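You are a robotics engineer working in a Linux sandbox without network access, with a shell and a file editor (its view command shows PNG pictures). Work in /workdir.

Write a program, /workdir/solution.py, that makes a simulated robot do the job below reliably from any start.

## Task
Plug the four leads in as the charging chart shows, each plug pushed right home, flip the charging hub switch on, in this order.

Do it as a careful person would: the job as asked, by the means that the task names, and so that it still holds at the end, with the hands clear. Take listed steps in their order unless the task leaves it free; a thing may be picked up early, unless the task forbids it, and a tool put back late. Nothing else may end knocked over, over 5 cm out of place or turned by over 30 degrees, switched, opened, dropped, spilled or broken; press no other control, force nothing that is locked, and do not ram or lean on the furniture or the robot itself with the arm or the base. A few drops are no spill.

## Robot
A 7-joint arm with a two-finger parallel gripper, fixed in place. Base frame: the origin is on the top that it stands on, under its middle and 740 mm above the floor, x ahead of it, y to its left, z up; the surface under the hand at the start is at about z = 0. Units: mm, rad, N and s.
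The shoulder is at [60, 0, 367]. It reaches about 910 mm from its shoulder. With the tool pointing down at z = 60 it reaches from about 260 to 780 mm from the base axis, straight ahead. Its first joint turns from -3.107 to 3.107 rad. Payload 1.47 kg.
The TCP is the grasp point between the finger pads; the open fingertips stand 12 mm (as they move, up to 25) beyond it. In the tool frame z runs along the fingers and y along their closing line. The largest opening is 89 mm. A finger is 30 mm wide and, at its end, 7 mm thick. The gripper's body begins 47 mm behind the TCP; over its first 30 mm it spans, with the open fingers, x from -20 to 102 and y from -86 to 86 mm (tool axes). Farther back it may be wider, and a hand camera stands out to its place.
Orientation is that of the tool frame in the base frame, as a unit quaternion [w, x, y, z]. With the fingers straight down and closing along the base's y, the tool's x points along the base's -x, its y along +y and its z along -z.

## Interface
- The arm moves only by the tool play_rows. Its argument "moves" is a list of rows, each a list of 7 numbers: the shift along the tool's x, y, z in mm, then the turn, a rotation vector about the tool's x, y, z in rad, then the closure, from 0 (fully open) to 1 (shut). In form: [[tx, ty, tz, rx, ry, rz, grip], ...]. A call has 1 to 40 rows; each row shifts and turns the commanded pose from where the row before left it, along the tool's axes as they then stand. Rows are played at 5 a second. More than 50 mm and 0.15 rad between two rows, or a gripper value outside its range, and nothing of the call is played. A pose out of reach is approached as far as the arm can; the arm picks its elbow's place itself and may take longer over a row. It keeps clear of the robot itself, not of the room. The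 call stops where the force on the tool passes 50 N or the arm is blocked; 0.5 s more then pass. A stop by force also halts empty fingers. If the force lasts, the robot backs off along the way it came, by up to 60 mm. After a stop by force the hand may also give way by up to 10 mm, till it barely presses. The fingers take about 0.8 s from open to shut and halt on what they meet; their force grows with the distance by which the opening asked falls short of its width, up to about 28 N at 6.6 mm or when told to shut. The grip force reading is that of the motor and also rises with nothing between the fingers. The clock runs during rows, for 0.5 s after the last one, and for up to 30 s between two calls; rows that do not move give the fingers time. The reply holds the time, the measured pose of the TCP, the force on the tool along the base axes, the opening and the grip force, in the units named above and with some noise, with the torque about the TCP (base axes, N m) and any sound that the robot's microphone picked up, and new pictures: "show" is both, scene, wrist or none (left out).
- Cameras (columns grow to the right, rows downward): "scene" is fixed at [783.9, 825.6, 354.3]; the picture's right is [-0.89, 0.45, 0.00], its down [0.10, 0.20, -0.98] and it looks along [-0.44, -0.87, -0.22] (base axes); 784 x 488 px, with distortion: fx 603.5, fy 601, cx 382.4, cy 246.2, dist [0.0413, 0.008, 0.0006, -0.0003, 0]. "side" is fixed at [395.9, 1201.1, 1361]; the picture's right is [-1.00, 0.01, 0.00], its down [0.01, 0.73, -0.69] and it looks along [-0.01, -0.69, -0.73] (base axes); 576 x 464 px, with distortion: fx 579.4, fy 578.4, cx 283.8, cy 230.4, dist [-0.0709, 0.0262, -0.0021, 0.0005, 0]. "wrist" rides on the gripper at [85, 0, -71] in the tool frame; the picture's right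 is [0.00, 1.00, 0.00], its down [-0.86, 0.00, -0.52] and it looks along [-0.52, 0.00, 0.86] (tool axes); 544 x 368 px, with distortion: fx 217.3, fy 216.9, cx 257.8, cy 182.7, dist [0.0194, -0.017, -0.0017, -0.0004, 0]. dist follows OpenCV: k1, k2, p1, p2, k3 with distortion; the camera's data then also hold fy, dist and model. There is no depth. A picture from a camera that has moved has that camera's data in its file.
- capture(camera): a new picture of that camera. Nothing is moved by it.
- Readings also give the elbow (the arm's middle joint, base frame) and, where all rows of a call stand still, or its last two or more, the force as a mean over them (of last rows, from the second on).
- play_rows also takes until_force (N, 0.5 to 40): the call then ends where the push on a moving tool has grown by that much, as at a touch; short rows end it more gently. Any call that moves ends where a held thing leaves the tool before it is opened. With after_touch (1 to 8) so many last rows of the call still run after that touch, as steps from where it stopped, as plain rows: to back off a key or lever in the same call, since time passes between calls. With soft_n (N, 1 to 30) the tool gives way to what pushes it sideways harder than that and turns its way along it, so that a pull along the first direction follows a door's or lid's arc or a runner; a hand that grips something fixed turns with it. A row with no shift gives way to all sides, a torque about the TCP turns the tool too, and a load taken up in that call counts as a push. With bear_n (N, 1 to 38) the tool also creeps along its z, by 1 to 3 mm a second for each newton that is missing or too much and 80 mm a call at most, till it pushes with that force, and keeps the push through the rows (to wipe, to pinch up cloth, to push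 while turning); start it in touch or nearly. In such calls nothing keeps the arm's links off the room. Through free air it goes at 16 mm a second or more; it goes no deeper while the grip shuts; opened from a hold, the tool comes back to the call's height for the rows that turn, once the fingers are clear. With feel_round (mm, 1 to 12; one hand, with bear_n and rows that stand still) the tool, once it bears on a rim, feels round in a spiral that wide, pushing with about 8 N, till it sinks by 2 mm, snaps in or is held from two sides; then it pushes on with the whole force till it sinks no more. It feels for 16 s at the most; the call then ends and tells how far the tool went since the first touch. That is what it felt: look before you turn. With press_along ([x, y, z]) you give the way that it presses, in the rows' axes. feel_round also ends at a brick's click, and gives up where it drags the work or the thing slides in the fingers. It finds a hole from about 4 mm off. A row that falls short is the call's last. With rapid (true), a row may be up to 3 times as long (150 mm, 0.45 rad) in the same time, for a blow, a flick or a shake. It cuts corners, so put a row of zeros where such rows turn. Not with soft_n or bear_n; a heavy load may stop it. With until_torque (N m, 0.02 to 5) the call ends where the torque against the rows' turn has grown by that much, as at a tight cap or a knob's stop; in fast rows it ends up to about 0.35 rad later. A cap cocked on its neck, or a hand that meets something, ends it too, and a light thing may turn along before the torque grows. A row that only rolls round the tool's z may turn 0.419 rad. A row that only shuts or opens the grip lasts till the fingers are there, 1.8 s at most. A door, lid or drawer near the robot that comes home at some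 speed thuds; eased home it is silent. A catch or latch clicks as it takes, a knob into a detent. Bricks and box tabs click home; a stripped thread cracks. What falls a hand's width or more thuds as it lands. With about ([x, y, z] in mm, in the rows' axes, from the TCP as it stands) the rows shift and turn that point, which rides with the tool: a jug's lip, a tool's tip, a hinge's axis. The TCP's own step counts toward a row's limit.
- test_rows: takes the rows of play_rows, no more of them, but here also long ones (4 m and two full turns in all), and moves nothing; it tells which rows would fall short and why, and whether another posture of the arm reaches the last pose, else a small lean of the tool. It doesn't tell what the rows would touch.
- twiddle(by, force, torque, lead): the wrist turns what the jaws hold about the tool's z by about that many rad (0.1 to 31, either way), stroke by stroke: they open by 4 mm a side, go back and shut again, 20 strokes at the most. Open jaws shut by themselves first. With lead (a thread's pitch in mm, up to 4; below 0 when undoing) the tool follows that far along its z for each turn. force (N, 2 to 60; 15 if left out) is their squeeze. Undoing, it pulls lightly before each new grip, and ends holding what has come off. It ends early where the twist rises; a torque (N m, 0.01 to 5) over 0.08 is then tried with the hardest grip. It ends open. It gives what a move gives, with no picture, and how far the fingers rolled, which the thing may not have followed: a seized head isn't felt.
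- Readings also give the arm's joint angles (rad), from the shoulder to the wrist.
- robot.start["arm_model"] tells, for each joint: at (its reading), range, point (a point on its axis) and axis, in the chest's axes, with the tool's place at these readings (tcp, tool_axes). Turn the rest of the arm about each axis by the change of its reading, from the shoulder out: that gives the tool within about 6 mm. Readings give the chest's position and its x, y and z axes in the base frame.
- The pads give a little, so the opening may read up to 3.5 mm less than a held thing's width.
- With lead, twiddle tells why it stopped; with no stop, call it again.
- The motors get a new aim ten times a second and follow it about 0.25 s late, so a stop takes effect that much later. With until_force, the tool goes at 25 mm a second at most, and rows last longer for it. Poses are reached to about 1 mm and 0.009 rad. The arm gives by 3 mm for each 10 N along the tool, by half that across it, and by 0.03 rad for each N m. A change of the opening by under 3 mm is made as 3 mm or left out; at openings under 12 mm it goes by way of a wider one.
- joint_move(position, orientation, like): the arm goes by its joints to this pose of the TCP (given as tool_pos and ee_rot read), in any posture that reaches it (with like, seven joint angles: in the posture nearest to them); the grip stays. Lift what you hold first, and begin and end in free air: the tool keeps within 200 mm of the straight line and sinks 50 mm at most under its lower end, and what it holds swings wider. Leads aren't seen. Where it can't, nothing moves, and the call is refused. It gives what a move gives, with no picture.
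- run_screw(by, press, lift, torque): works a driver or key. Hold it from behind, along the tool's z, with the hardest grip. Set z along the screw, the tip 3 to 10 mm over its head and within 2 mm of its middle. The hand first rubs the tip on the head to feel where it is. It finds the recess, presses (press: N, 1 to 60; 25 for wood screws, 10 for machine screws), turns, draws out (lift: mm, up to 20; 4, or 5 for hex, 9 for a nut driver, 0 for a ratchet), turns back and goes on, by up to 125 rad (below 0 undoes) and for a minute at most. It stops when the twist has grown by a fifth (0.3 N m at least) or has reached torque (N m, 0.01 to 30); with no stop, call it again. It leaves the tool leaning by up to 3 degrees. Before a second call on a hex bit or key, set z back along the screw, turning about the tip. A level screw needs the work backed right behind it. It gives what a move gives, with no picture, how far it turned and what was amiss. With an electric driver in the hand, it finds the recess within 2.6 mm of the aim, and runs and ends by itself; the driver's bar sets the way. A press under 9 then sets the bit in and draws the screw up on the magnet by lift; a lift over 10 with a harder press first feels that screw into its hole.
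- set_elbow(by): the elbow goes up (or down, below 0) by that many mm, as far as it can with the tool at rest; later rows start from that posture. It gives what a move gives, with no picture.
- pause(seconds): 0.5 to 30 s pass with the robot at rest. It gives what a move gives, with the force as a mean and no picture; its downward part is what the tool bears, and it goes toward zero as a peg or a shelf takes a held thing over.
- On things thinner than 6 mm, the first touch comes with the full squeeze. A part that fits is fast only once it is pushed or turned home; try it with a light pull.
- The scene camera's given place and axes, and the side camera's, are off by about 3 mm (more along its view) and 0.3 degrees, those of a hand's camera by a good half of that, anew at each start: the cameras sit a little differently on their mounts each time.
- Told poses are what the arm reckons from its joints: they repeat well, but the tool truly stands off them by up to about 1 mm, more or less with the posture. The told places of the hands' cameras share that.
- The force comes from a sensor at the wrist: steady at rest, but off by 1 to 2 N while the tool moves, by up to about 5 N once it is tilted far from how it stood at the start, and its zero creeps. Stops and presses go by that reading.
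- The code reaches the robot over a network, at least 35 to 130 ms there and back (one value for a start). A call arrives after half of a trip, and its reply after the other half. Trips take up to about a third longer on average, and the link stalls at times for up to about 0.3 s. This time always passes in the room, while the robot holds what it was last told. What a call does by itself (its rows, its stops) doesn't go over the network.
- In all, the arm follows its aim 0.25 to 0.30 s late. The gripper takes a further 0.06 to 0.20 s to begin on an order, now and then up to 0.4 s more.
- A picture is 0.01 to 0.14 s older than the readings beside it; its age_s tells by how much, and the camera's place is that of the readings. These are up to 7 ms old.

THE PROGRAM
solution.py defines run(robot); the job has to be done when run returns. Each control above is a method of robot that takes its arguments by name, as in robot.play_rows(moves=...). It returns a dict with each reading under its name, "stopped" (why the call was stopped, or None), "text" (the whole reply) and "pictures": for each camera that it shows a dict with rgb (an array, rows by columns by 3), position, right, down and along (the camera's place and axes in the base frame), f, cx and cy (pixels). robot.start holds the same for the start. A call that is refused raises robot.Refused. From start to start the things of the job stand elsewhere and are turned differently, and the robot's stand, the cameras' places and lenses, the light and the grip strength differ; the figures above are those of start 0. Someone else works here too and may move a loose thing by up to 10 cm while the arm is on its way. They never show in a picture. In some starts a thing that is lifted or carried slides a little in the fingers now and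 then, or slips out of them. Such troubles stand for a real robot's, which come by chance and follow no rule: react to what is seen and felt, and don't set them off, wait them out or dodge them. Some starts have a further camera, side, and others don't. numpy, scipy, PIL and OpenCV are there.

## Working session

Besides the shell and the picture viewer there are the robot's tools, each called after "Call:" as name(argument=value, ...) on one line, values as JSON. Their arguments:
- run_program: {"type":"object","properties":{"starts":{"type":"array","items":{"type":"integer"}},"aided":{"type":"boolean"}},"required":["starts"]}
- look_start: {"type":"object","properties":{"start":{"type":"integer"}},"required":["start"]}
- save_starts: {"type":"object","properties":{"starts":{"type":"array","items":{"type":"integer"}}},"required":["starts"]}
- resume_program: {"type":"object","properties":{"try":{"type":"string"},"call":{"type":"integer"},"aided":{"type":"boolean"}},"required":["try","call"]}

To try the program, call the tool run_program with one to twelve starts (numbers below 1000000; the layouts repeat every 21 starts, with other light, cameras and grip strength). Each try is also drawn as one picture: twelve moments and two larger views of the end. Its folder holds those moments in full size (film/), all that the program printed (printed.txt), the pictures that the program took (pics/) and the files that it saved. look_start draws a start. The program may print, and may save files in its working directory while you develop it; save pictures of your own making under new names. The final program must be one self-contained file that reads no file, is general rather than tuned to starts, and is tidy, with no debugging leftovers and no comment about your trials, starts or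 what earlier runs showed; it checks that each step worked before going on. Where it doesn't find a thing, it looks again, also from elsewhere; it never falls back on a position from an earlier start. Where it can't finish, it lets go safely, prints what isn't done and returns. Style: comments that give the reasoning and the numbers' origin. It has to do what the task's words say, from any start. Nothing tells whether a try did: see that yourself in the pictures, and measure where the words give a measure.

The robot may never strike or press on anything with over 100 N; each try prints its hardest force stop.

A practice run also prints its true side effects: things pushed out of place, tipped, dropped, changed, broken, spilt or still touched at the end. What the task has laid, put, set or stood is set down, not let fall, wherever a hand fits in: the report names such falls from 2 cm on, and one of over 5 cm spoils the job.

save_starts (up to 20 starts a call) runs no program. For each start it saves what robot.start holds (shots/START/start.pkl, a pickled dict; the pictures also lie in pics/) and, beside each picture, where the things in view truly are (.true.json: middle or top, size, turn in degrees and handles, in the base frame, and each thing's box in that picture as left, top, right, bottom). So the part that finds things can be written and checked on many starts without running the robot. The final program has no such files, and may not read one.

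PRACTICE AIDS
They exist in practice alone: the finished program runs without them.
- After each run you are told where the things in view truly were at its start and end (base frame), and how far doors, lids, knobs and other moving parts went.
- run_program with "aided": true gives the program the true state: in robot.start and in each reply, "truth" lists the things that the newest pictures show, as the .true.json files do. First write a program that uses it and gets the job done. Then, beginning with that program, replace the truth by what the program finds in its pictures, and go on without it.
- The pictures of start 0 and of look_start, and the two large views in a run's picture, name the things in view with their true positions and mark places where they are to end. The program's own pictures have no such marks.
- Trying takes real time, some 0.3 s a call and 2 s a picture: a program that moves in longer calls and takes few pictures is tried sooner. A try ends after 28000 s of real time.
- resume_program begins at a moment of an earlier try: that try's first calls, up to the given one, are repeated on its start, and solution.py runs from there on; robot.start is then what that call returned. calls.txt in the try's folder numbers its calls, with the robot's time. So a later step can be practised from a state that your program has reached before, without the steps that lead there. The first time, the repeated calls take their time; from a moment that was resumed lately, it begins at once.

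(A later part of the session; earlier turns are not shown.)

```bash
cd /workdir && cat src/e_sight.py src/f_hand.py
```

```text
# ---------------------------------------------------------------- the camera's place

def camera_shift(view, arm):
    """How far the hand camera sits off its told place (tool frame), from the open fingers' outline."""
    inner, tip = arm.gap / 2, finger_reach(arm.gap)
    edges = []      # points on the outline, each with the edge's direction
    for side in (-1, 1):
        edges += [([FINGER_HALF, side * (inner + y), tip], [0, 1, 0]) for y in (2.5, 3.5, 4.5)]
        edges += [([x, side * inner, tip], [1, 0, 0]) for x in np.linspace(-10, 10, 9)]
        edges += [([-FINGER_HALF, side * inner, tip - z], [0, 0, 1]) for z in np.linspace(5, 28, 9)]
    points, ways = (np.array(part, float) for part in zip(*edges))

    def shown(points):
        return view.pixel(points @ arm.axes.T + arm.place)

    at = shown(points)
    along = shown(points + ways) - at
    normals = np.c_[along[:, 1], -along[:, 0]] / np.linalg.norm(along, axis=1)[:, None]
    pads = shown(np.sign(points) * [0, inner + 3, 0] - [0, 0, 2])
    normals *= np.sign(((at - pads) * normals).sum(1))[:, None]
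    steps = np.arange(-9, 9.01, 0.25)
    grey = ndimage.gaussian_filter(view.rgb.mean(2), 0.6)
    profiles = ndimage.map_coordinates(grey, [at[:, k, None] + normals[:, k, None] * steps for k in (1, 0)])
    slopes = np.gradient(profiles, 0.25, axis=1)
    near = slopes[:, 4:-4].argmax(1)[:, None] + np.arange(9)
    weights = np.take_along_axis(slopes, near, 1)
    weights = np.clip(weights - 0.5 * weights.max(1, keepdims=True), 1e-6, None)
    found = at + normals * ((weights * steps[near]).sum(1) / weights.sum(1))[:, None]
    sharp = slopes.max(1) > 15
    fit = least_squares(lambda shift: ((shown(points - shift) - found) * normals).sum(1) * sharp, np.zeros(3),
                        loss="soft_l1", f_scale=0.2)
    shift = fit.x - [-0.3, 0.0, 1.5]     # what this measure reads for a camera in its told place
    return shift if sharp.mean() > 0.6 and np.abs(shift).max() < 7 else np.zeros(3)


# ---------------------------------------------------------------- hub, docks and chart in pictures

HUB_HALF, HUB_DEPTH, HUB_TOP = 93.0, 64.0, 50.0
PORTS_AT = np.array([60.0, 20.0, -20.0, -60.0])     # ports 1 to 4, to the left of the face's middle
SOCKET_HEIGHT = 29.8                                # of ports and docks' sockets alike
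SWITCH_AT = np.array([-60.0, -46.0, 59.0])          # the rocker's top, in the station's axes


def table_colour(view):
    """The table fills most of the picture's upper half whenever the hand looks down at it."""
    return np.median(view.rgb[:view.rgb.shape[0] // 2].reshape(-1, 3), 0)


def spot_hub(view):
    """The station's rough pose from the hub: a dark box with a red rocker near one end. None if not seen."""
    white = table_colour(view)
    tint = chroma(cv2.GaussianBlur(view.rgb, (0, 0), 0.7), white)
    red = (np.abs(np.angle(tint)) < 0.25) & (np.abs(tint) > 0.45) & (view.free > 0)
    dark = np.maximum(np.clip((0.55 - (view.rgb / white).max(2)) / 0.15, 0, 1), red)[::2, ::2]
    corners = np.array(list(itertools.product((-HUB_HALF, HUB_HALF), (-HUB_DEPTH, 0), (0, HUB_TOP))))
    pixels = np.argwhere(view.free[::2, ::2] > 0)
    dark, pixels = dark[tuple(pixels.T)], 2.0 * pixels[:, ::-1]

    def depth(v, chosen):
        station = Station(np.r_[v[:2], 0], v[2])
        return inside(view.pixel(corners @ station.axes + station.origin), pixels[chosen])

    def contrast(v, chosen):
        deep = depth(v, chosen)
        within, around = dark[chosen][deep > 0], dark[chosen][(deep < 0) & (deep > -8)]
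        return within.mean() - around.mean() if min(len(within), len(around)) > 60 else 0.0

    best, found = 0.5, None
    count, labels = cv2.connectedComponents(cv2.morphologyEx(red.astype(np.uint8), cv2.MORPH_OPEN, np.ones((4, 4))))
    for pixel in ndimage.center_of_mass(red, labels, range(1, count)):
        rocker = view.on_plane(pixel[::-1], SWITCH_AT[2] * UP, UP)
        near = np.linalg.norm(view.on_plane(pixels, 25 * UP, UP) - rocker, axis=1) < 240
        guesses = [np.r_[(rocker - SWITCH_AT @ Station(rocker, yaw).axes)[:2], yaw] for yaw in np.arange(48) * np.pi / 24]
        guess = max(guesses, key=lambda v: contrast(v, near))
        near = np.abs(depth(guess, np.s_[:])) < 14
        if contrast(guess, near) < 0.3:
            continue
        v = least_squares(lambda v: 0.5 + 0.5 * np.tanh(depth(v, near) / 2) - dark[near], guess, x_scale=[1, 1, 0.01]).x
        if contrast(v, np.s_[:]) > best and np.linalg.norm(v[:2] - guess[:2]) < 20:
            best, found = contrast(v, np.s_[:]), Station(np.r_[v[:2], 0], v[2])
    return found


def face_picture(view, station, middle, half_width, half_height, cell=0.25):
    """A patch of the row's face as one who stands before it sees it: grey values, where they count, their places."""
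    grid = plane_grid(middle, -station.left, -UP, np.arange(-half_width, half_width + cell / 2, cell),
                      np.arange(-half_height, half_height + cell / 2, cell))
    return view.sample(view.rgb.max(2), grid), view.sample(view.free * (view.leads < 0.7), grid), grid


def socket_response(grey, clear, shape, cell=0.25):
    """How much each place of a face picture looks like a socket: a dark hole, in a bright rim or wall."""
    x, y = np.abs(np.meshgrid(np.arange(-10, 10 + cell / 2, cell), np.arange(-7, 7 + cell / 2, cell)))
    if shape is WIDE:       # the rim of a port measures 14.2 by 6.8
        depth = np.minimum(6.7 - x, 3.0 - y)
        parts = np.abs(depth) < 0.55, (np.abs(depth) > 1.2) & (depth > -2.4)
    else:                   # a dock's slot measures 10 by 4, its round hole 6.5 across
        depth = 3.25 - np.hypot(x, y) if shape.round else np.minimum(5 - x, 2 - y)
        parts = (depth < -0.2) & (depth > -2.2), depth > 0.2
    kernels = [(part / part.sum()).astype(np.float32) for part in parts]
    shares = [cv2.filter2D(clear, -1, kernel) for kernel in kernels]
    bright, dark = (cv2.filter2D(np.log(grey + 12) * clear, -1, kernel) / (share + 1e-6)
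                    for kernel, share in zip(kernels, shares))
    return (bright - dark) * (np.minimum(*shares) > 0.6)


def spot_socket(view, station, socket, reach):
    """Where a socket shows within reach of its reckoned place, as a point of the face; None if it doesn't."""
    grey, clear, grid = face_picture(view, station, socket.place, reach + 10, reach + 7)
    response = socket_response(grey, clear, socket.shape)[28:-28, 40:-40]
    row, column = np.unravel_index(response.argmax(), response.shape)
    around = response[max(row - 1, 0):row + 2, max(column - 1, 0):column + 2]
    if around.size < 9 or around.min() < (0.06 if socket.shape is WIDE else 0.3):
        return None
    return grid[row + 28, column + 40]


def measure_hub(view, station):
    """The station's pose from the row of ports, whose spacing gives the distance. None if they don't show."""
    best, rough = 0.0, None
    for out, swing in itertools.product(np.arange(-21, 22, 3), np.radians(np.arange(-6, 6.1, 2))):
        trial = Station(station.at(0, out, 0), station.yaw + swing)
        grey, clear, grid = face_picture(view, trial, trial.at(0, 0, SOCKET_HEIGHT), 95, 12, 0.5)
        response = np.minimum(socket_response(grey, clear, WIDE, 0.5), 0.3)[14:-14]
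        together = sum(response[:, 80 * k + 20:80 * k + 121] for k in range(4))
        if together.max() > best:
            row, column = np.unravel_index(together.argmax(), together.shape)
            best, rough = together.max(), Station(grid[row + 14, column + 140] - SOCKET_HEIGHT * UP, trial.yaw)
    if rough is None:
        return None
    seen = [(left, spot_socket(view, rough, Socket("", WIDE, rough.at(left, 0, SOCKET_HEIGHT)), 2.5)) for left in PORTS_AT]
    seen = [(left, view.pixel(point)) for left, point in seen if point is not None]
    if len(seen) < 3:
        return None

    def misses(v):
        trial = Station(v[:3], v[3])
        shown = [view.pixel(trial.at(left, 0, SOCKET_HEIGHT)) - pixel for left, pixel in seen]
        return np.r_[np.ravel(shown), 0.3 * v[2]]      # the hub stands on the table, at about z = 0

    fit = least_squares(misses, np.r_[rough.origin, rough.yaw], loss="soft_l1", f_scale=0.4, x_scale=[1, 1, 1, 0.01])
    return Station(fit.x[:3], fit.x[3]) if abs(fit.x[2]) < 5 and np.median(np.abs(fit.fun)) < 0.6 else None


def ink(grey):
    """How much darker than its paper each pixel of a line of text is."""
    paper = cv2.morphologyEx(grey, cv2.MORPH_CLOSE, np.ones((len(grey) // 2 | 1,) * 2))
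    return 1 - grey / np.maximum(paper, 1)


def cut_out(text):
    spans = []
    for axis, share in ((1, 0.45), (0, 0.35)):
        profile = ndimage.gaussian_filter1d(text.mean(axis), 1.0)
        marked = np.nonzero(profile >= share * np.percentile(profile, 90))[0]
        spans.append(slice(marked[0], marked[-1] + 1))
    return text[tuple(spans)]


def likeness(name, label):
    """How well a name from the chart matches a dock's label, on which names are 66 to 78 wide."""
    def strokes(text):      # without what is the same all along a line, such as the dock's lower edge
        return cv2.GaussianBlur(text, (0, 0), 1.5) - cv2.blur(text, (41, 1))

    return max(cv2.matchTemplate(strokes(label), strokes(cv2.resize(name, (2 * width, 2 * height), interpolation=cv2.INTER_AREA)),
                                 cv2.TM_CCOEFF_NORMED).max() for width in range(66, 79) for height in (7, 8, 10))


def spot_docks(view, station):
    """The docks' sockets in a picture of the row: dark holes in a white face, each with a name below."""
    middle = station.at(station.local(view.place)[0], 0, SOCKET_HEIGHT)
    grey, clear, grid = face_picture(view, station, middle, 170, 16, 0.5)
    responses = [socket_response(grey, clear, shape, 0.5) for shape in (NARROW, ROUND)]
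    wall = cv2.medianBlur(np.clip(grey, 0, 255).astype(np.uint8), 41)
    best = np.max(responses, 0) * (wall > 0.45 * table_colour(view).mean())
    best *= (np.abs(station.local(grid)[..., 0]) > HUB_HALF + 30) & (np.abs(grid[..., 2] - middle[2]) < 7)
    docks = []
    for peak in map(tuple, np.argwhere((best == ndimage.maximum_filter(best, 81)) & (best > 0.55))):
        dock = Socket("dock", (NARROW, ROUND)[int(responses[1][peak] > responses[0][peak])], grid[peak])
        place = spot_socket(view, station, dock, 2)
        sides = view.sample(view.rgb.max(2), (grid[peak] + np.outer([-30, -20, -12, 12, 20, 30], station.left))[None])
        if place is not None and np.median(np.abs(sides / wall[peak] - 1)) < 0.25:
            dock.place, dock.seen_from = place, view.place
            dock.label = ink(face_picture(view, station, place - 19 * UP, 42, 10, 0.5)[0])
            docks.append(dock)
    return docks


def read_chart(view, white):
    """The chart's rows from the top, each as (the bar's colour, the dock's name). None if it is not all seen."""
    tint = chroma(cv2.GaussianBlur(view.rgb, (0, 0), 0.6), white)
    vivid = ((np.abs(tint) > 0.27) & (view.free > 0) & ((view.rgb / white).max(2) > 0.3)).astype(np.uint8)
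    lines = np.zeros_like(vivid)
    for rise in range(-6, 7):
        stroke = cv2.line(np.zeros((13, 51), np.uint8), (0, 6 - rise), (50, 6 + rise), 1)
        lines |= cv2.morphologyEx(vivid, cv2.MORPH_OPEN, stroke)
    count, labels = cv2.connectedComponents(lines)
    bars = []
    for label in range(1, count):
        rows, columns = np.nonzero(labels == label)
        length = np.ptp(columns)
        if length > 55 and len(rows) < length ** 2 / 8:
            ends = np.array([columns.max(), columns.min()], float)     # the hand camera shows the chart upside down
            colour = tint[rows, columns]
            bars.append((np.c_[ends, np.polyval(np.polyfit(columns, rows, 1), ends)],
                         colour[np.abs(colour) >= np.percentile(np.abs(colour), 70)].mean()))
    bars.sort(key=lambda bar: -bar[0][:, 1].mean())
    sheet = np.array([[x, row] for row in range(4) for x in (0, 1)], np.float32)   # bars run from x = 0 to 1
    for group in itertools.combinations(bars[:12], 4):
        ends = np.concatenate([bar[0] for bar in group])
        to_picture = cv2.findHomography(sheet, ends)[0]
        hues = [abs(np.angle(a[1] / b[1])) for a, b in itertools.combinations(group, 2)]
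        if to_picture is None or min(hues) < 0.25 or np.abs(cv2.perspectiveTransform(sheet[None], to_picture) - ends).max() > 4:
            continue
        rows = []
        for row, (_, colour) in enumerate(group):   # the name stands in a box at the bar's right end
            box = np.stack(np.meshgrid(np.linspace(1.03, 1.8, 240), row + np.linspace(-0.38, 0.16, 44)), -1)
            at = cv2.perspectiveTransform(box, to_picture).astype(np.float32)
            if cv2.remap(view.free, at, None, cv2.INTER_NEAREST).mean() > 0.97:
                rows.append((colour, cut_out(ink(cv2.remap(view.rgb.mean(2), at, None, cv2.INTER_CUBIC)))))
        if len(rows) == 4:
            return rows
    return None


# ---------------------------------------------------------------- grasps

LEAN = 0.15         # keeps the hand's body off the devices that stand on the docks
LEAST_LEAN = 0.11   # still does so by 3, and leaves the camera more room beside the robot's foot
HOLD_AT = 21.0      # the fingers' middle behind the body's front, which leaves 6 between them and the face
CARRY = 55.0        # a carried plug rides this high: over the plugs that are in already
HOVER = 60.0        # from this height the camera sees the whole plug past the fingers


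class Grasp:
    """The hand's pose for taking what lies at a point of the table by its sides."""

    def __init__(self, point, yaw, width, spare, table, lean=LEAN, roll=0.0):
        self.point, self.yaw, self.width, self.opening = point, yaw, width, width + 2 * spare
        self.table, self.axes = table, tool_frame(yaw, lean, roll)
        tips = np.r_[point[:2], table + FINGER_HALF * abs(np.sin(lean)) + (self.opening / 2 + 7) * abs(np.sin(roll))]
        self.place = tips - finger_reach(width) * self.axes[:, 2]

    def raised(self, height, back=0.0):
        return self.place + height * UP - back * heading(self.yaw), self.axes

    def patch(self, along, across):
        return plane_grid(np.r_[self.point[:2], self.table + CABLE / 2], heading(self.yaw),
                          heading(self.yaw + np.pi / 2), along, across)

    def litter(self, view, plug):
        """The area of lead (mm2) that the fingers would land on or pinch, other than the plug itself."""
        across = np.arange(self.width / 2 + 2, self.opening / 2 + 8.5)
        patch = self.patch(np.arange(-FINGER_HALF - 1, FINGER_HALF + 2), np.r_[-across, across])
        between = self.patch(np.arange(-FINGER_HALF, FINGER_HALF), np.arange(-self.width / 2, self.width / 2))
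        others = view.leads - view.layers[plug.colour]
        return ((view.sample(view.leads, patch) * plug.beside(view, patch)).sum() + view.sample(others, between).sum()
                + 0.2 * (1 - view.sample(view.free, patch)).sum())


class Held:
    """A plug's pose in the tool frame."""

    def __init__(self, plug, place, axes):
        self.colour, self.shape = plug.colour, plug.shape
        self.place = axes.T @ (plug.place - place) * [1, 0, 1]      # the pads centre it and square it up
        way = unit(axes.T @ plug.axes[:, 0] * [1, 0, 1])
        side = np.array([0.0, -np.sign(way[0]), 0.0])
        self.axes = np.c_[way, side, np.cross(way, side)]

    def tool_pose(self, place, axes):
        """Where the tool has to be for the plug to have this pose."""
        tool_axes = axes @ self.axes.T
        return place - tool_axes @ self.place, tool_axes

    def front(self, arm):
        return arm.place + arm.axes @ self.place

    def plug(self, arm):
        way = arm.axes @ self.axes[:, 0]
        return Plug(self.colour, self.shape, self.front(arm) - BODY / 2 * way, yaw_of(way))

    def slide(self, view):
        """By how many pixels the body's front and rear show up or down the picture from where they should."""
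        place, axes = view.tool
        parts = [view.pixel((part @ self.axes.T + self.place) @ axes.T + place) for part in self.shape.parts[:2]]
        shown, shifts, moved = view.layers[self.colour] > 0.4, np.arange(-14, 15), []
        half = int(0.7 * self.shape.width)
        for end in (parts[0][:, 1].max(), parts[0][:, 1].min()):
            columns, rows = np.meshgrid(round(parts[0][:, 0].mean()) + np.arange(-half, half + 1), round(end) + np.arange(-7, 8))
            pixels = np.c_[columns.ravel(), rows.ravel()]
            model = (np.max([inside(part, pixels) for part in parts], 0) > 0).reshape(rows.shape)
            wrong = [np.abs(shown[rows + k, columns].mean(1) - model.mean(1)).mean() + 0.004 * abs(k) for k in shifts]
            moved.append(shifts[np.argmin(wrong)] if min(wrong) < 0.3 else shifts[-1])
        return np.array(moved)

    def points(self):
        return np.concatenate(self.shape.parts) @ self.axes.T + self.place
```

```bash
cd /workdir && cat src/g_job.py
```

```text
# ---------------------------------------------------------------- getting about and looking

class Worker:
    """The arm with what it knows of the table: moves clear of things and takes pictures."""

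    def __init__(self, robot):
        self.arm = Arm(robot)
        self.first_view = View(robot.start["pictures"]["wrist"])
        self.arm.camera_shift = camera_shift(self.first_view, self.arm)
        self.white = table_colour(self.first_view)
        self.station = None
        self.colours = []
        self.touches = [0.0]    # heights at which the table was felt; it is told to be at about 0

    def log(self, *words):
        pass

    @property
    def table(self):
        return float(np.median(self.touches))

    def look(self, tag=""):
        view = self.arm.look()
        if self.colours:
            paint(view, self.white, self.colours)
        return view

    def clearance(self, poses, gap=None, held=None):
        if self.station is None:    # nothing on the table is taller than the chart, 265
            return min(place[2] for place, _ in poses) - 290
        return self.station.clearance(poses, self.arm.gap if gap is None else gap, held)

    def swing_is_clear(self, first, last):
        """Whether the hand stays clear while the joints go evenly from one posture to the other."""
        count = int(3 + np.abs(last - first).max() / 0.12)
        poses = [self.arm.kinematics.forward(joints)[:2] for joints in np.linspace(first, last, count)]
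        places = np.array([place for place, _ in poses])
        lower = places[[0, -1], 2].min()
        # The robot refuses a swing that sinks by 50 or strays by 200.
        return (places[:, 2].min() > max(min(lower - 12, 130), lower - 45)
                and np.linalg.norm(places - np.linspace(places[0], places[-1], count), axis=1).max() < 180
                and self.clearance(poses) > min(25.0, self.clearance([poses[0], poses[-1]]) - 4))

    def stops(self, first, last, splits):
        """Postures that lead from the first to the last by clear swings; None if there are none."""
        if self.swing_is_clear(first, last):
            return [last]
        kinematics = self.arm.kinematics
        halfway = (kinematics.forward(first)[0] + kinematics.forward(last)[0]) / 2
        outward = -self.station.inward if self.station else np.zeros(3)
        clear_of_foot = max(0.0, 300 - np.linalg.norm(halfway[:2])) * unit(halfway * [1, 1, 0])
        for up, out in ((40, 30), (130, 70), (200, 130), (260, 30)) if splits else ():
            middle = kinematics.nudged((first + last) / 2, halfway + up * UP + out * outward + clear_of_foot)
            if self.clearance([kinematics.forward(middle)[:2]]) > 15:
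                before = self.stops(first, middle, splits - 1)
                after = before and self.stops(middle, last, splits - 1)
                if after:
                    return before + after
        return None

    def off_foot(self, place):
        """The way along the row that leads away from the robot's foot."""
        return self.station.left * np.sign(self.station.left @ place)

    def rise(self, height):
        """Lifts the hand; near the robot's foot it also moves off, or the elbow would have to fold too far."""
        near = max(0.0, 340 - np.linalg.norm(self.arm.aim[:2]))
        self.arm.shift(height * UP + (1.2 * near * self.off_foot(self.arm.aim) if self.station else 0))

    def travel(self, place, axes, may_flip=True):
        """Goes to a pose by the joints, so that the arm arrives in a known posture."""
        arm = self.arm
        goal = arm.kinematics.posture(place, axes, may_flip)
        if goal is None or self.clearance([(place, axes)]) < 4:
            raise Trouble("out of reach")
        last = goal if goal[3] < FOLD else arm.kinematics.nudged(goal, place + 30 * UP)     # rows do the rest
        for rise in (0, 80, 110):
            if rise:
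                self.rise(np.clip(450 - arm.place[2], 0, rise))
            stops = next(filter(None, (self.stops(arm.joints, last, splits) for splits in (1, 2, 3))), [])
            self.log("travel", rise, len(stops))
            try:
                for joints in stops:
                    arm.take_posture(*((place, axes) if joints is goal else arm.kinematics.forward(joints)[:2]), joints)
                    if arm.stopped:
                        self.log("travel stopped", arm.stopped)
                        break
            except arm.robot.Refused as e:
                self.log("refused", joints, arm.joints, str(e)[:150])
            line = [(place, axes)]
            if (stops and not arm.is_at(place, axes) and not arm.stopped
                    and self.clearance(along_path((arm.aim, arm.aim_axes), line)) > 6 and arm.reaches(line)):
                arm.move(line)
            if arm.is_at(place, axes):
                return
        raise Trouble("no clear way for the arm")

    def rolls(self, place, angles):
        """Rolls about the plugs' way that ease the reach: the wrist comes nearer at far places and goes off at near ones."""
        return np.sign(self.station.left @ place) * np.sign(np.linalg.norm(place[:2]) - 450) * np.array(angles)

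    def look_from(self, camera, turns, tag=""):
        """A picture with the camera at a place, in the first of the hand's turns that the arm can take."""
        for axes in turns:
            try:
                self.travel(camera - axes @ CAMERA_AT, axes)
            except Trouble:
                continue
            return self.look(tag)
        return None

    def look_at_row(self, left, out, up, lean, tag=""):
        """A picture toward the row from a place in its axes."""
        camera = self.station.at(left, out, up)
        turns = [tool_frame(self.station.yaw, lean, roll) for roll in self.rolls(camera, (0, 0.3, 0.6))]
        return self.look_from(camera, turns, tag)

    # ---- learning the station

    def find_hub(self):
        """Looks down from several places till the hub shows, then measures its ports from the front."""
        stands = [None] + [(np.array([x, y, 450.0]), yaw) for x, y in ((360, 100), (360, -120), (480, 0), (360, 300))
                           for yaw in (-0.8, 0.3)]
        for stand in stands:
            self.station = None
            view = self.look_from(stand[0], [tool_frame(stand[1], -0.2)], "find") if stand else self.look("find")
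            self.station = spot_hub(view) if view else None
            if self.station is None:
                continue
            for left, out, up in ((0, 165, 115), (50, 150, 100), (-50, 150, 130)):
                view = self.look_at_row(left, out, up, 0.5, "hub")
                measured = measure_hub(view, self.station) if view else None
                if measured:
                    self.station = measured
                    return
        raise Trouble("the hub was not found")

    def find_chart(self):
        """The chart leans behind the hub; its rows give the leads' colours and the docks' names."""
        for left, out, up in ((20, 15, 330), (-60, 25, 350), (100, 25, 350), (20, 70, 400), (-140, 50, 380), (190, 50, 380)):
            view = self.look_at_row(left, out, up, 0.55, "chart")
            rows = read_chart(view, self.white) if view else None
            if rows:
                self.colours = [colour for colour, _ in rows]
                return [name for _, name in rows]
        raise Trouble("the chart could not be read")

    def find_docks(self, names):
        """Looks along the row on both sides of the hub till every name of the chart is found on a dock."""
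        seen = []
        for left, out, up in ((260, 180, 130), (-260, 155, 135), (190, 200, 150), (-190, 180, 150),
                              (330, 160, 110), (-320, 150, 110)):
            view = self.look_at_row(left, out, up, 0.5 if left > 0 else 0.33, "docks")
            seen += spot_docks(view, self.station) if view else []
            scores = np.array([[likeness(name, dock.label) for name in names] for dock in seen]).reshape(-1, len(names))
            scores = np.where(scores == scores.max(1, keepdims=True), scores, 0)
            if len(seen) and scores.max(0).min() > 0.6:     # a wrong name matches by 0.5 at most, the right one by 0.8
                docks = [seen[k] for k in scores.argmax(0)]
                if min(np.linalg.norm(a.place - b.place) for a, b in itertools.combinations(docks, 2)) > 50:
                    return docks
        raise Trouble("not all docks were found")

    def learn_station(self):
        self.find_hub()
        docks = self.find_docks(self.find_chart())
        hub = self.station
        # All sockets are level: where the docks' rays pass that height, the row's long line is found.
        level = hub.origin[2] + SOCKET_HEIGHT
        places = [d.seen_from + (d.place - d.seen_from) * (level - d.seen_from[2]) / (d.place[2] - d.seen_from[2]) for d in docks]
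        lefts, outs, _ = hub.local(np.array(places + [hub.origin])).T
        station = self.station = Station(hub.origin * [1, 1, 0], hub.yaw + np.arctan(np.polyfit(lefts, outs, 1)[0]))
        station.ports = [Socket(f"hub port {k + 1}", WIDE, station.at(left, 0, SOCKET_HEIGHT)) for k, left in enumerate(PORTS_AT)]
        station.docks = docks
        for row, (port, dock) in enumerate(zip(station.ports, docks)):
            ray = dock.place - dock.seen_from
            dock.place = dock.seen_from + ray * ((station.origin - dock.seen_from) @ station.inward / (ray @ station.inward))
            dock.place[2] = SOCKET_HEIGHT
            dock.name = f"the dock of chart row {row + 1}"
            port.colour = dock.colour = row

    # ---- finding the plugs

    def seated(self, socket):
        return Plug(socket.colour, socket.shape, socket.place - BODY / 2 * self.station.inward, self.station.yaw)

    def loose_plugs(self, view, colour):
        """The lead's plugs that are not in yet, as far as the picture shows them: {socket: plug}."""
        sockets = [s for s in self.station.sockets if s.colour == colour]

        def usable(points):
            left, out, _ = np.moveaxis(self.station.local(points), -1, 0)
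            off_docks = np.min([np.abs(left - self.station.local(dock.place)[0]) for dock in self.station.docks], 0)
            ok = (out > 2) | ((out > -50) & (np.abs(left) > HUB_HALF) & (off_docks > 42))     # or in a gap of the row
            for socket in sockets:
                if socket.filled:
                    shown = view.on_plane(view.pixel(self.seated(socket).middle), points[0, 0], UP)
                    ok &= np.linalg.norm(points - shown, axis=-1) > 20
            return ok

        def cost(plugs):
            found = [plug for plug in plugs if plug]
            if len(found) == 2 and np.linalg.norm(found[0].middle - found[1].middle) < 11:
                return np.inf
            return sum(plug.misfit if plug else 0.4 for plug in plugs)

        wanted = [s for s in sockets if not s.filled]
        options = [[plug.fitted([view]) for plug in spot_plugs(view, colour, s.shape, self.table, usable)]
                   + [None] for s in wanted]
        return {s: plug for s, plug in zip(wanted, min(itertools.product(*options), key=cost)) if plug}

    def survey(self, enough):
        """The loose plugs, {socket: (plug, view)}; looks from more places till enough are found."""
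        found = {}
        wanted = [s for s in self.station.sockets if not s.filled]
        for left, out in ((0, 120), (0, 300), (230, 130), (-230, 120), (120, 60), (-120, 60)):
            view = self.look_at_row(left, out, 390, -0.3, "survey")
            for colour in {s.colour for s in wanted if s not in found} if view else ():
                seen = self.loose_plugs(view, colour)
                if len(seen) >= sum(s.colour == colour for s in found):
                    found.update({s: (plug, view) for s, plug in seen.items()})
            if enough(found) or len(found) == len(wanted):
                break
        return found

    def look_down_on(self, point, yaw, tag=""):
        """A close picture from straight above a point, if possible with the hand turned to yaw."""
        ways = [yaw, *(self.station.yaw + np.array([0, -1.3, -2.2, 1.2])), yaw_of(point)]
        for height, lean, way in itertools.product((190, 270, 350), (-0.3, -0.05, 0.3), ways):
            view = self.look_from(np.r_[point[:2], height], [tool_frame(way, lean)], tag)
            if view:
                return view
        raise Trouble("no place to look from")

    def examine(self, socket, plug):
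        """Finds a plug again from close above; someone may have moved it since it was seen."""
        for _ in range(3):
            view = self.look_down_on(plug.at(-BODY - 5), plug.yaw, "top")
            seen = min(filter(None, (self.loose_plugs(view, socket.colour).get(socket), plug.fitted([view]))),
                       key=lambda seen: seen.misfit + 0.1 * (np.linalg.norm(seen.middle - plug.middle) > 30))
            if seen.shown < 0.5:    # a poor outline may be due to cables nearby, but its colour has to be there
                break
            self.log("top", seen)
            if np.linalg.norm(seen.middle - plug.middle) < 30:
                return self.measure(seen, view), view
            plug = seen
        raise Trouble("the plug is not where it was seen")

    def measure(self, plug, view):
        """The plug's pose with its dip, from two more pictures to either side: a bent cable may lift its rear."""
        arm, views = self.arm, [view]
        place, axes = view.tool
        for side in (1, -1):
            for aside in (95, 60):
                pose = [(place + side * aside * heading(plug.yaw + np.pi / 2), axes)]
                if self.clearance(along_path((arm.aim, arm.aim_axes), pose)) > 8 and arm.reaches(pose):
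                    arm.move(pose)
                    views.append(self.look("side"))
                    break
        tilted = plug.fitted(views, (0, 1, 2, 3, 5))
        self.log("stereo", tilted)
        if len(views) > 1 and tilted.misfit < 0.2 and abs(tilted.dip) > 0.06:   # a level plug reads 0.04 at most
            return tilted.resting(self.table, tilted.dip).fitted([view])
        return plug

    def stands_out(self, socket, view):
        """How far a socket's plug stands out from home in a picture; None if there is no plug."""
        seated = self.seated(socket)
        plug = seated.fitted([view])
        out, aside, _ = (seated.place - plug.place) @ seated.axes
        self.log("check", socket.name, out, aside, plug.misfit)
        # One that has dropped to the table seems, from the camera's side, to stand out by more than its tip.
        in_line = abs(aside) < 4 and abs(wrap(plug.yaw - seated.yaw)) < 0.3
        return out if plug.misfit < 0.35 and in_line and out < socket.shape.tip + 1.5 else None
```

```bash
cd /workdir && sed -n 1,290p src/h_work.py
```

```text
# ---------------------------------------------------------------- the job

LEAD_REACH = 370.0      # a plug can lie this far from its lead's other socket: 440 of cable, less the bends
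PULL_LIMIT = 4.5        # a carry stops at this pull; a plug may come out of its socket from 5 N on
FLAT = 1.0              # a plug that lies flat is gripped to within this of its width
GRIP_PUSH = 19.0        # pushed harder than about 27 N, a plug slides in the fingers
FULL_PUSH = 44.0        # plugs need 35 N and some for friction; the robot stops by itself at 50
ROLLS = (0.0, 0.25, 0.45, 0.6, 0.75)    # of the hand about a plug's axis, where it cannot reach upright
# Where to try, left and up, when the tip meets the face: a honeycomb, as a socket takes a tip from 1.3 off.
SEARCH = ((0, 0), (0, 2), (0, -2), (-1.8, 1), (1.8, 1), (-1.8, -1), (1.8, -1),
          (0, 4), (-1.8, 3), (1.8, 3), (0, -4), (-1.8, -3), (1.8, -3))


class Job(Worker):

    # ---- taking and laying down

    def can_take(self, grasp):
        return (self.clearance([grasp.raised(0), grasp.raised(HOVER / 2)], grasp.opening) > 2
                and self.clearance([grasp.raised(HOVER)], grasp.opening) > 8
                and self.arm.kinematics.posture(*grasp.raised(HOVER)) is not None)

    def lower_fingers(self, grasp, stand_off):
        """Lowers the open fingers till they feel the table; they may end that much above it."""
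        arm = self.arm
        arm.opening = grasp.opening
        arm.move([grasp.raised(HOVER), grasp.raised(45)])
        arm.move([grasp.raised(18)], until_force=3)
        self.settle(grasp.raised(16))
        arm.shift(-21 * UP, step=4, until_force=2.5)
        felt = arm.place[2] - grasp.place[2] + grasp.table + 0.7        # the arm gives by that much at the touch
        self.log("touch", (arm.place - grasp.place) @ frame(grasp.yaw), arm.force, arm.stopped)
        if abs(felt - self.table) < 2:
            self.touches.append(felt)
        elif felt - self.table > stand_off:
            arm.move([grasp.raised(HOVER)])
            raise Trouble("a finger landed on something")
        arm.shift(0.7 * UP)

    def shut_flat(self, high):
        """Shuts the fingers that much above the table and presses the plug flat on it. Gives the tool's pose."""
        arm = self.arm
        if high:
            arm.shift(high * UP)
        pose = arm.place, arm.axes
        arm.grip(0.0)
        self.log("gap", arm.gap, high)
        if high:
            # The pads hold a plug as it lay, even by its corners, until it slides between them: at about 27 N.
            arm.shift(-(high + 14) * UP, step=0.7, until_force=24)
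            self.log("pressed", arm.gap, arm.force, arm.place[2] - pose[0][2])
            arm.shift(6 * UP)
            arm.shift(-9 * UP, step=2, until_force=2.5)
            self.log("pressed2", arm.gap, arm.force, arm.place[2] - pose[0][2])
            pose = np.r_[pose[0][:2], arm.place[2] + 0.5], pose[1]
        return pose

    def let_go(self, opening):
        self.arm.grip(opening)
        self.arm.shift(-22 * self.arm.axes[:, 2])
        self.rise(45)

    def lower_and_let_go(self, rise=0.7):
        self.arm.shift(-(self.arm.place[2] - self.table) * UP, until_force=2.5)
        self.arm.shift(rise * UP)
        self.let_go(self.arm.gap + 9)

    def lift(self, grasp, plug, view):
        """Lifts what is held; from under a lead it is first drawn out backward."""
        front = np.linalg.norm(plug.place[:2] - grasp.point[:2]) + plug.shape.tip
        ahead = plane_grid(np.r_[plug.at(plug.shape.tip)[:2], self.table + 8], -heading(plug.yaw),
                           heading(plug.yaw + np.pi / 2), np.arange(-2, min(max(front - 10, 16), 36)), np.arange(-13, 14))
        away = (grasp.place + 6 * UP - (min(front, 45) + 12) * heading(plug.yaw), grasp.axes)
        if (view.sample(view.leads, ahead) * plug.beside(view, ahead)).sum() > 20 and self.clearance([away]) > 3:
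            self.log("draw out")
            self.arm.move([away], until_force=PULL_LIMIT)
        return self.arm.shift((grasp.place[2] + CARRY - 5 - self.arm.aim[2]) * UP, until_force=PULL_LIMIT)

    def anchor(self, socket):
        """The socket that holds the other end of this socket's lead; None while that end is loose."""
        return next((s for s in self.station.sockets if s.colour == socket.colour and s.filled and s is not socket), None)

    def open_places(self, socket, plug, pivot, by_cable, least, overview):
        """Shifts and spins of the hand, best first, that bring a plug to free table with its cable straight behind it.

        Pushed back into its own cable a plug ends up tilted, so it is drawn away from a pivot on that cable.
        By the cable, the fingers hold the pivot itself and the plug is dragged along behind."""
        station, anchor = self.station, self.anchor(socket)
        clutter = overview.leads - 0.6 * overview.layers[plug.colour] + 0.15 * (1 - overview.free)
        options = []
        for reach, way in itertools.product(least + np.array([0, 25, 50, 85, 130, 190, 260]), np.arange(16) * np.pi / 8):
            shift = reach * heading(way)
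            line = (plug.middle - pivot.point + (-shift if by_cable else shift)) * [1, 1, 0]
            yaw = pivot.yaw + wrap(yaw_of(line) - pivot.yaw)
            if by_cable:
                middle, spin = pivot.point + shift + pivot.run * unit(line), yaw - pivot.yaw
                slack, taut = 2 * (pivot.run + least - np.linalg.norm(line)), (pivot.point + shift, pivot.run)
            else:
                middle, spin = plug.middle + shift, yaw - plug.yaw
                slack, taut = pivot.run + 10 - np.linalg.norm(line), (middle, 0)
            around = plane_grid(np.r_[middle[:2], self.table + 2], heading(yaw), heading(yaw + np.pi / 2),
                                np.arange(-36, 29, 2), np.arange(-26, 27, 2))
            (left, out, _), radius = station.local(middle), np.linalg.norm(middle[:2])
            limits = [80 - out, out - 320, 330 - radius, radius - 700]
            if anchor:      # on its own socket's side of the anchor, the cable need not cross itself again
                start, end = station.local(anchor.place)[0], station.local(socket.place)[0]
                limits += [np.linalg.norm(taut[0] - anchor.place) + taut[1] - LEAD_REACH, 0.1 * (30 - np.sign(end - start) * (left - start))]
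            cost = (4 * overview.sample(clutter, around).sum() + 5 * np.maximum(limits, 0).sum()
                    + 2 * max(slack, 0) + 0.2 * reach + 12 * abs(spin)
                    + 150 * max(0.0, 1.0 - abs(wrap(yaw - yaw_of(middle) - 1.6))))      # there the last joint's range ends
            most = 1.6 if by_cable else 2.8
            options.append((cost, shift, np.clip(spin, -most, most), Grasp(middle - 6 * heading(yaw), yaw, plug.shape.width, 3.0, self.table)))
        return [option[1:] for option in sorted(options, key=lambda option: option[0])]

    def lay_down(self, socket, plug, pivot, by_cable, least, overview, roll=0.0):
        """Carries what is held to a place where the plug can be taken well, rolls it if asked, and lets go."""
        arm = self.arm
        tips = arm.aim + (finger_reach(arm.gap) - 8) * arm.aim_axes[:, 2]
        for shift, spin, next_grasp in self.open_places(socket, plug, pivot, by_cable, least, overview)[:50]:
            rolled = turn(spin * UP) @ turn(roll * heading(plug.yaw))
            over = tips + shift + rolled @ (arm.aim - tips)
            down = over - (tips[2] - self.table - 8 - 14 * abs(roll)) * UP
            # Coming down on a slope takes up the cable that was lifted, which would else arch behind the plug.
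            poses = [(place, rolled @ arm.aim_axes) for place in (over - (0 if by_cable else 30) * heading(plug.yaw + spin), down + 12 * UP, down)]
            if (self.clearance(along_path((arm.aim, arm.aim_axes), poses)[1:]) > 2 and self.can_take(next_grasp)
                    and arm.reaches(poses)):
                self.log("lay down", self.station.axes @ shift, spin, roll, pivot.run)
                arm.move(poses[:2], until_force=PULL_LIMIT)
                break
        else:
            self.log("no place", arm.joints, arm.why[:300])
        self.lower_and_let_go(0.7 + 4 * abs(roll))

    def lay_out(self, socket, plug, view, overview):
        """Takes a plug that lies badly wherever the fingers fit, by its body or its cable, and lays it in the open."""
        cable = follow_cable([view, overview], plug, self.table, 260)
        spots = [(Spot(plug.at(-back), plug.yaw, 0, view), 0.3 * abs(back - HOLD_AT)) for back in (HOLD_AT, 4, 12, 27)]
        spots += [(spot, 6 + 0.15 * spot.run + 40 * bool(plug.roll)) for spot in cable[1:]]
        tilts = ((0, 0), (0.2, 0), (-0.2, 0), (0.4, 0), (-0.4, 0), (0, 0.2), (0, -0.2))
        options = []
        for (spot, cost), spare, flip, (lean, roll) in itertools.product(spots, (5, 3), (0, np.pi), tilts):
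            if roll and (spot.run or spare > 3):        # rolled fingers don't get low enough for a cable
                continue
            low_corner = -25 * lean * heading(spot.yaw + flip)      # leaning fingers pinch with that corner only
            grasp = Grasp(spot.point - low_corner, spot.yaw + flip, CABLE if spot.run else plug.width, spare, self.table, lean, roll)
            cost += grasp.litter(spot.view, plug) + flip + 5 - spare + 15 * abs(lean) + 30 * abs(roll)
            cost += 15 * sum(np.linalg.norm(grasp.point - tried) < 12 for tried in socket.tried)
            options.append((cost, grasp, spot))
        options.sort(key=lambda option: option[0])
        cost, grasp, spot = next((option for option in options if self.can_take(option[1])), [None] * 3)
        if grasp is None:
            raise Trouble("the hand does not fit at the plug")
        self.log("lay out", cost, round(grasp.width), np.linalg.norm(grasp.point - plug.place))
        socket.tried.append(grasp.point)
        self.arm.opening = grasp.opening
        self.travel(*grasp.raised(HOVER))
        self.lower_fingers(grasp, 7.0)
        self.shut_flat(0.0)
        start, gap, roll = self.arm.aim, self.arm.gap, 0.0
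        if gap < 1.5:
            self.let_go(grasp.opening)
            raise Trouble("the fingers caught nothing")
        rolled = not spot.run and not plug.shape.round and 8 < gap and abs(gap - plug.shape.width) > FLAT
        if rolled:
            # On edge or cornerwise: a straightened cable rights it. If not, it is rolled over, each way in turn.
            roll = (0.0, 0.7, -0.7)[socket.tumbles % 3]
            socket.tumbles += 1
        self.lift(grasp, plug, view)
        moved = (self.arm.aim - start) * [1, 1, 0]
        by_cable, run = spot.run > 80, spot.run + (190 if rolled else 100)  # a shorter end of cable carries its plug stiffly
        if by_cable:
            pivot = spot._replace(point=spot.point + moved)
        else:
            last = min(cable or [Spot(plug.middle, plug.yaw, 0, view)], key=lambda spot: abs(spot.run - run))
            lost = max(spot.run + 70 - last.run, 0)     # where the cable was lost from sight, it is taken to go straight on
            pivot = Spot(last.point - lost * heading(last.yaw), last.yaw, last.run + lost, view)
        self.lay_down(socket, plug.moved(moved), pivot, by_cable, 90.0 if rolled else 45.0, overview, roll)

    def put_back(self, socket, held, overview):
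        """Lays a held plug on free table, to be taken afresh."""
        arm = self.arm
        if arm.gap < 3:
            return self.let_go(held.shape.width + 9)
        arm.shift((self.table + CARRY - held.front(arm)[2]) * UP, until_force=PULL_LIMIT)
        plug = held.plug(arm)
        upright = held.tool_pose(plug.place, frame(plug.yaw))
        for out in (0, 60, 120, 180):       # a hand that is rolled to reach far has to come nearer first
            pose = upright[0] - out * unit(plug.place * [1, 1, 0]), upright[1]
            if self.clearance([pose]) > 2 and arm.reaches([pose]):
                arm.move([pose], until_force=PULL_LIMIT)
                break
        plug = held.plug(arm)
        anchor = self.anchor(socket)
        behind = plug.at(-140) if anchor is None else (plug.at(-140) + anchor.place - 120 * self.station.inward) / 2
        line = (plug.middle - behind) * [1, 1, 0]
        pivot = Spot(behind, plug.yaw + wrap(yaw_of(line) - plug.yaw), np.linalg.norm(line), overview)
        self.lay_down(socket, plug, pivot, False, 0.0, overview)

    # ---- carrying and pushing home

    def before(self, socket, held, out, left=0.0, up=0.0, roll=0.0):
        """The tool's pose with the plug's tip that far out from its socket."""
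        front = socket.place + np.array([left, out + held.shape.tip, up + self.table]) @ self.station.axes
        return held.tool_pose(front, frame(self.station.yaw, roll))

    def route(self, socket, held, start):
        """A clear way that the arm can follow from the lifted plug to its socket, the roll and the tip's last distance."""
        short = wrap(self.station.yaw - yaw_of(start[1] @ held.axes[:, 0]))
        # The last joint turns against the yaw; where its range ends, the hand goes round the long way.
        sweeps = sorted((short, short - np.sign(short) * 2 * np.pi), key=lambda sweep: max(abs(self.arm.joints[6] - sweep), 3.0))
        cramped = bool(np.linalg.norm(socket.place[:2]) < 330)  # there the camera comes close to the robot's foot
        rolls = self.rolls(socket.place, ROLLS if held.shape.round else ROLLS[:1])
        detours = [-wide * self.station.inward for wide in (0, 70, 140)] + [90 * self.off_foot(socket.place)] * cramped
        for sweep, roll, out in itertools.product(sweeps, rolls, (10, 6, 3) if cramped else (10,)):
            over = self.before(socket, held, out if cramped else out + 4, up=CARRY - SOCKET_HEIGHT, roll=roll)
            ends = [over, self.before(socket, held, out, roll=roll)]
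            half = turn(sweep / 2 * UP) @ start[1]
            for by in detours:
                poses = [(start[0] + by, start[1]), ((start[0] + over[0]) / 2 + by, half), (over[0] + by, over[1])] + ends
                if self.clearance(along_path(start, poses[:-1]), held.shape.width, held.points()) < 4:
                    continue
                if self.arm.reaches([start] + poses + [self.before(socket, held, -held.shape.tip - 22, roll=roll)]):
                    self.log("route", np.degrees(sweep), roll, out, self.station.axes @ by)
                    return poses, roll, out
        raise Trouble("no way to the socket")

    def settle(self, pose):
        """Moves till the measured pose is the one asked for: pushes leave the robot's aim a little off."""
        arm = self.arm
        arm.move([pose], step=10)
        for _ in range(2):
            miss = pose[0] - arm.place
            if np.linalg.norm(miss) < 0.8:
                break
            arm.shift(0.7 * miss)

    def push(self, limit, play, give_up):
        """Pushes inward in small steps till the snap or the limit, then eases off; gives way to side loads by up to play."""
        arm, inward, rest = self.arm, self.station.inward, self.arm.force
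        across = self.station.axes[[0, 2]]
        # The arm gives by 0.3 mm for each newton at 500 from its shoulder, and by the lever's square elsewhere.
        gain = 0.2 * min(np.linalg.norm((arm.place - arm.kinematics.points[1])[:2]) / 500, 1.1) ** 2
        first = arm.place
        arm.shift(22 * inward, step=2, until_force=4)
        for _ in range(22):
            force, stray = arm.force - rest, across @ (arm.place - first)
            push = -force @ inward
            self.log("  push", round(self.station.local(arm.place)[1], 1), self.station.axes @ force, stray, arm.sounds)
            if arm.heard("snap") or push > limit or give_up(push):
                break
            give = np.clip(gain * across @ force, -play - stray, play - stray)
            arm.shift(2.5 * inward + np.clip(give, -1.0, 1.0) @ across)
        arm.move([(arm.place, arm.aim_axes)], step=8)

    def feel_sides(self):
        """Whether the tip sticks in a socket, so that it can't go to either side; leaves it in the middle of its play."""
        arm, start, ends = self.arm, self.arm.place, []
        for side in (1, -1):
            if not arm.move([(start + 3.5 * side * self.station.left, arm.aim_axes)], step=0.7, until_force=3):
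                ends.append(arm.place)
            self.log("feel", bool(arm.stopped), self.station.axes @ (arm.place - start), self.station.axes @ arm.force)
        arm.move([(np.mean(ends, 0) if len(ends) == 2 else start, arm.aim_axes)])
        return len(ends) == 2

    def enter(self, socket, held, roll, out):
        """Gets the tip into its socket, trying round it where it meets the face, and pushes as the grip allows."""
        arm = self.arm

        def depth():
            return (held.front(arm) - socket.place) @ self.station.inward + held.shape.tip

        def stuck(push):    # a tip that has entered goes on by 2 mm or more as the push grows to 11 N
            depths.append(depth())
            return depths[-1] > held.shape.tip + 3 or (push > 11 and not entered())

        def entered():
            return arm.heard("snap") or depths[-1] > min(depths[0] + 1.3, 2.5)

        for left, up in SEARCH:
            self.settle(self.before(socket, held, min(out, 6), left, up, roll))
            arm.sounds, depths = "", []
            self.log("try", left, up, self.station.local(arm.place)[1] + depth())
            self.push(GRIP_PUSH, 3.0, stuck)
            was_in = entered()
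            if not arm.heard("snap"):
                self.log("caught", was_in, self.feel_sides())
                if was_in:
                    self.push(GRIP_PUSH + 3, 3.0, stuck)
```

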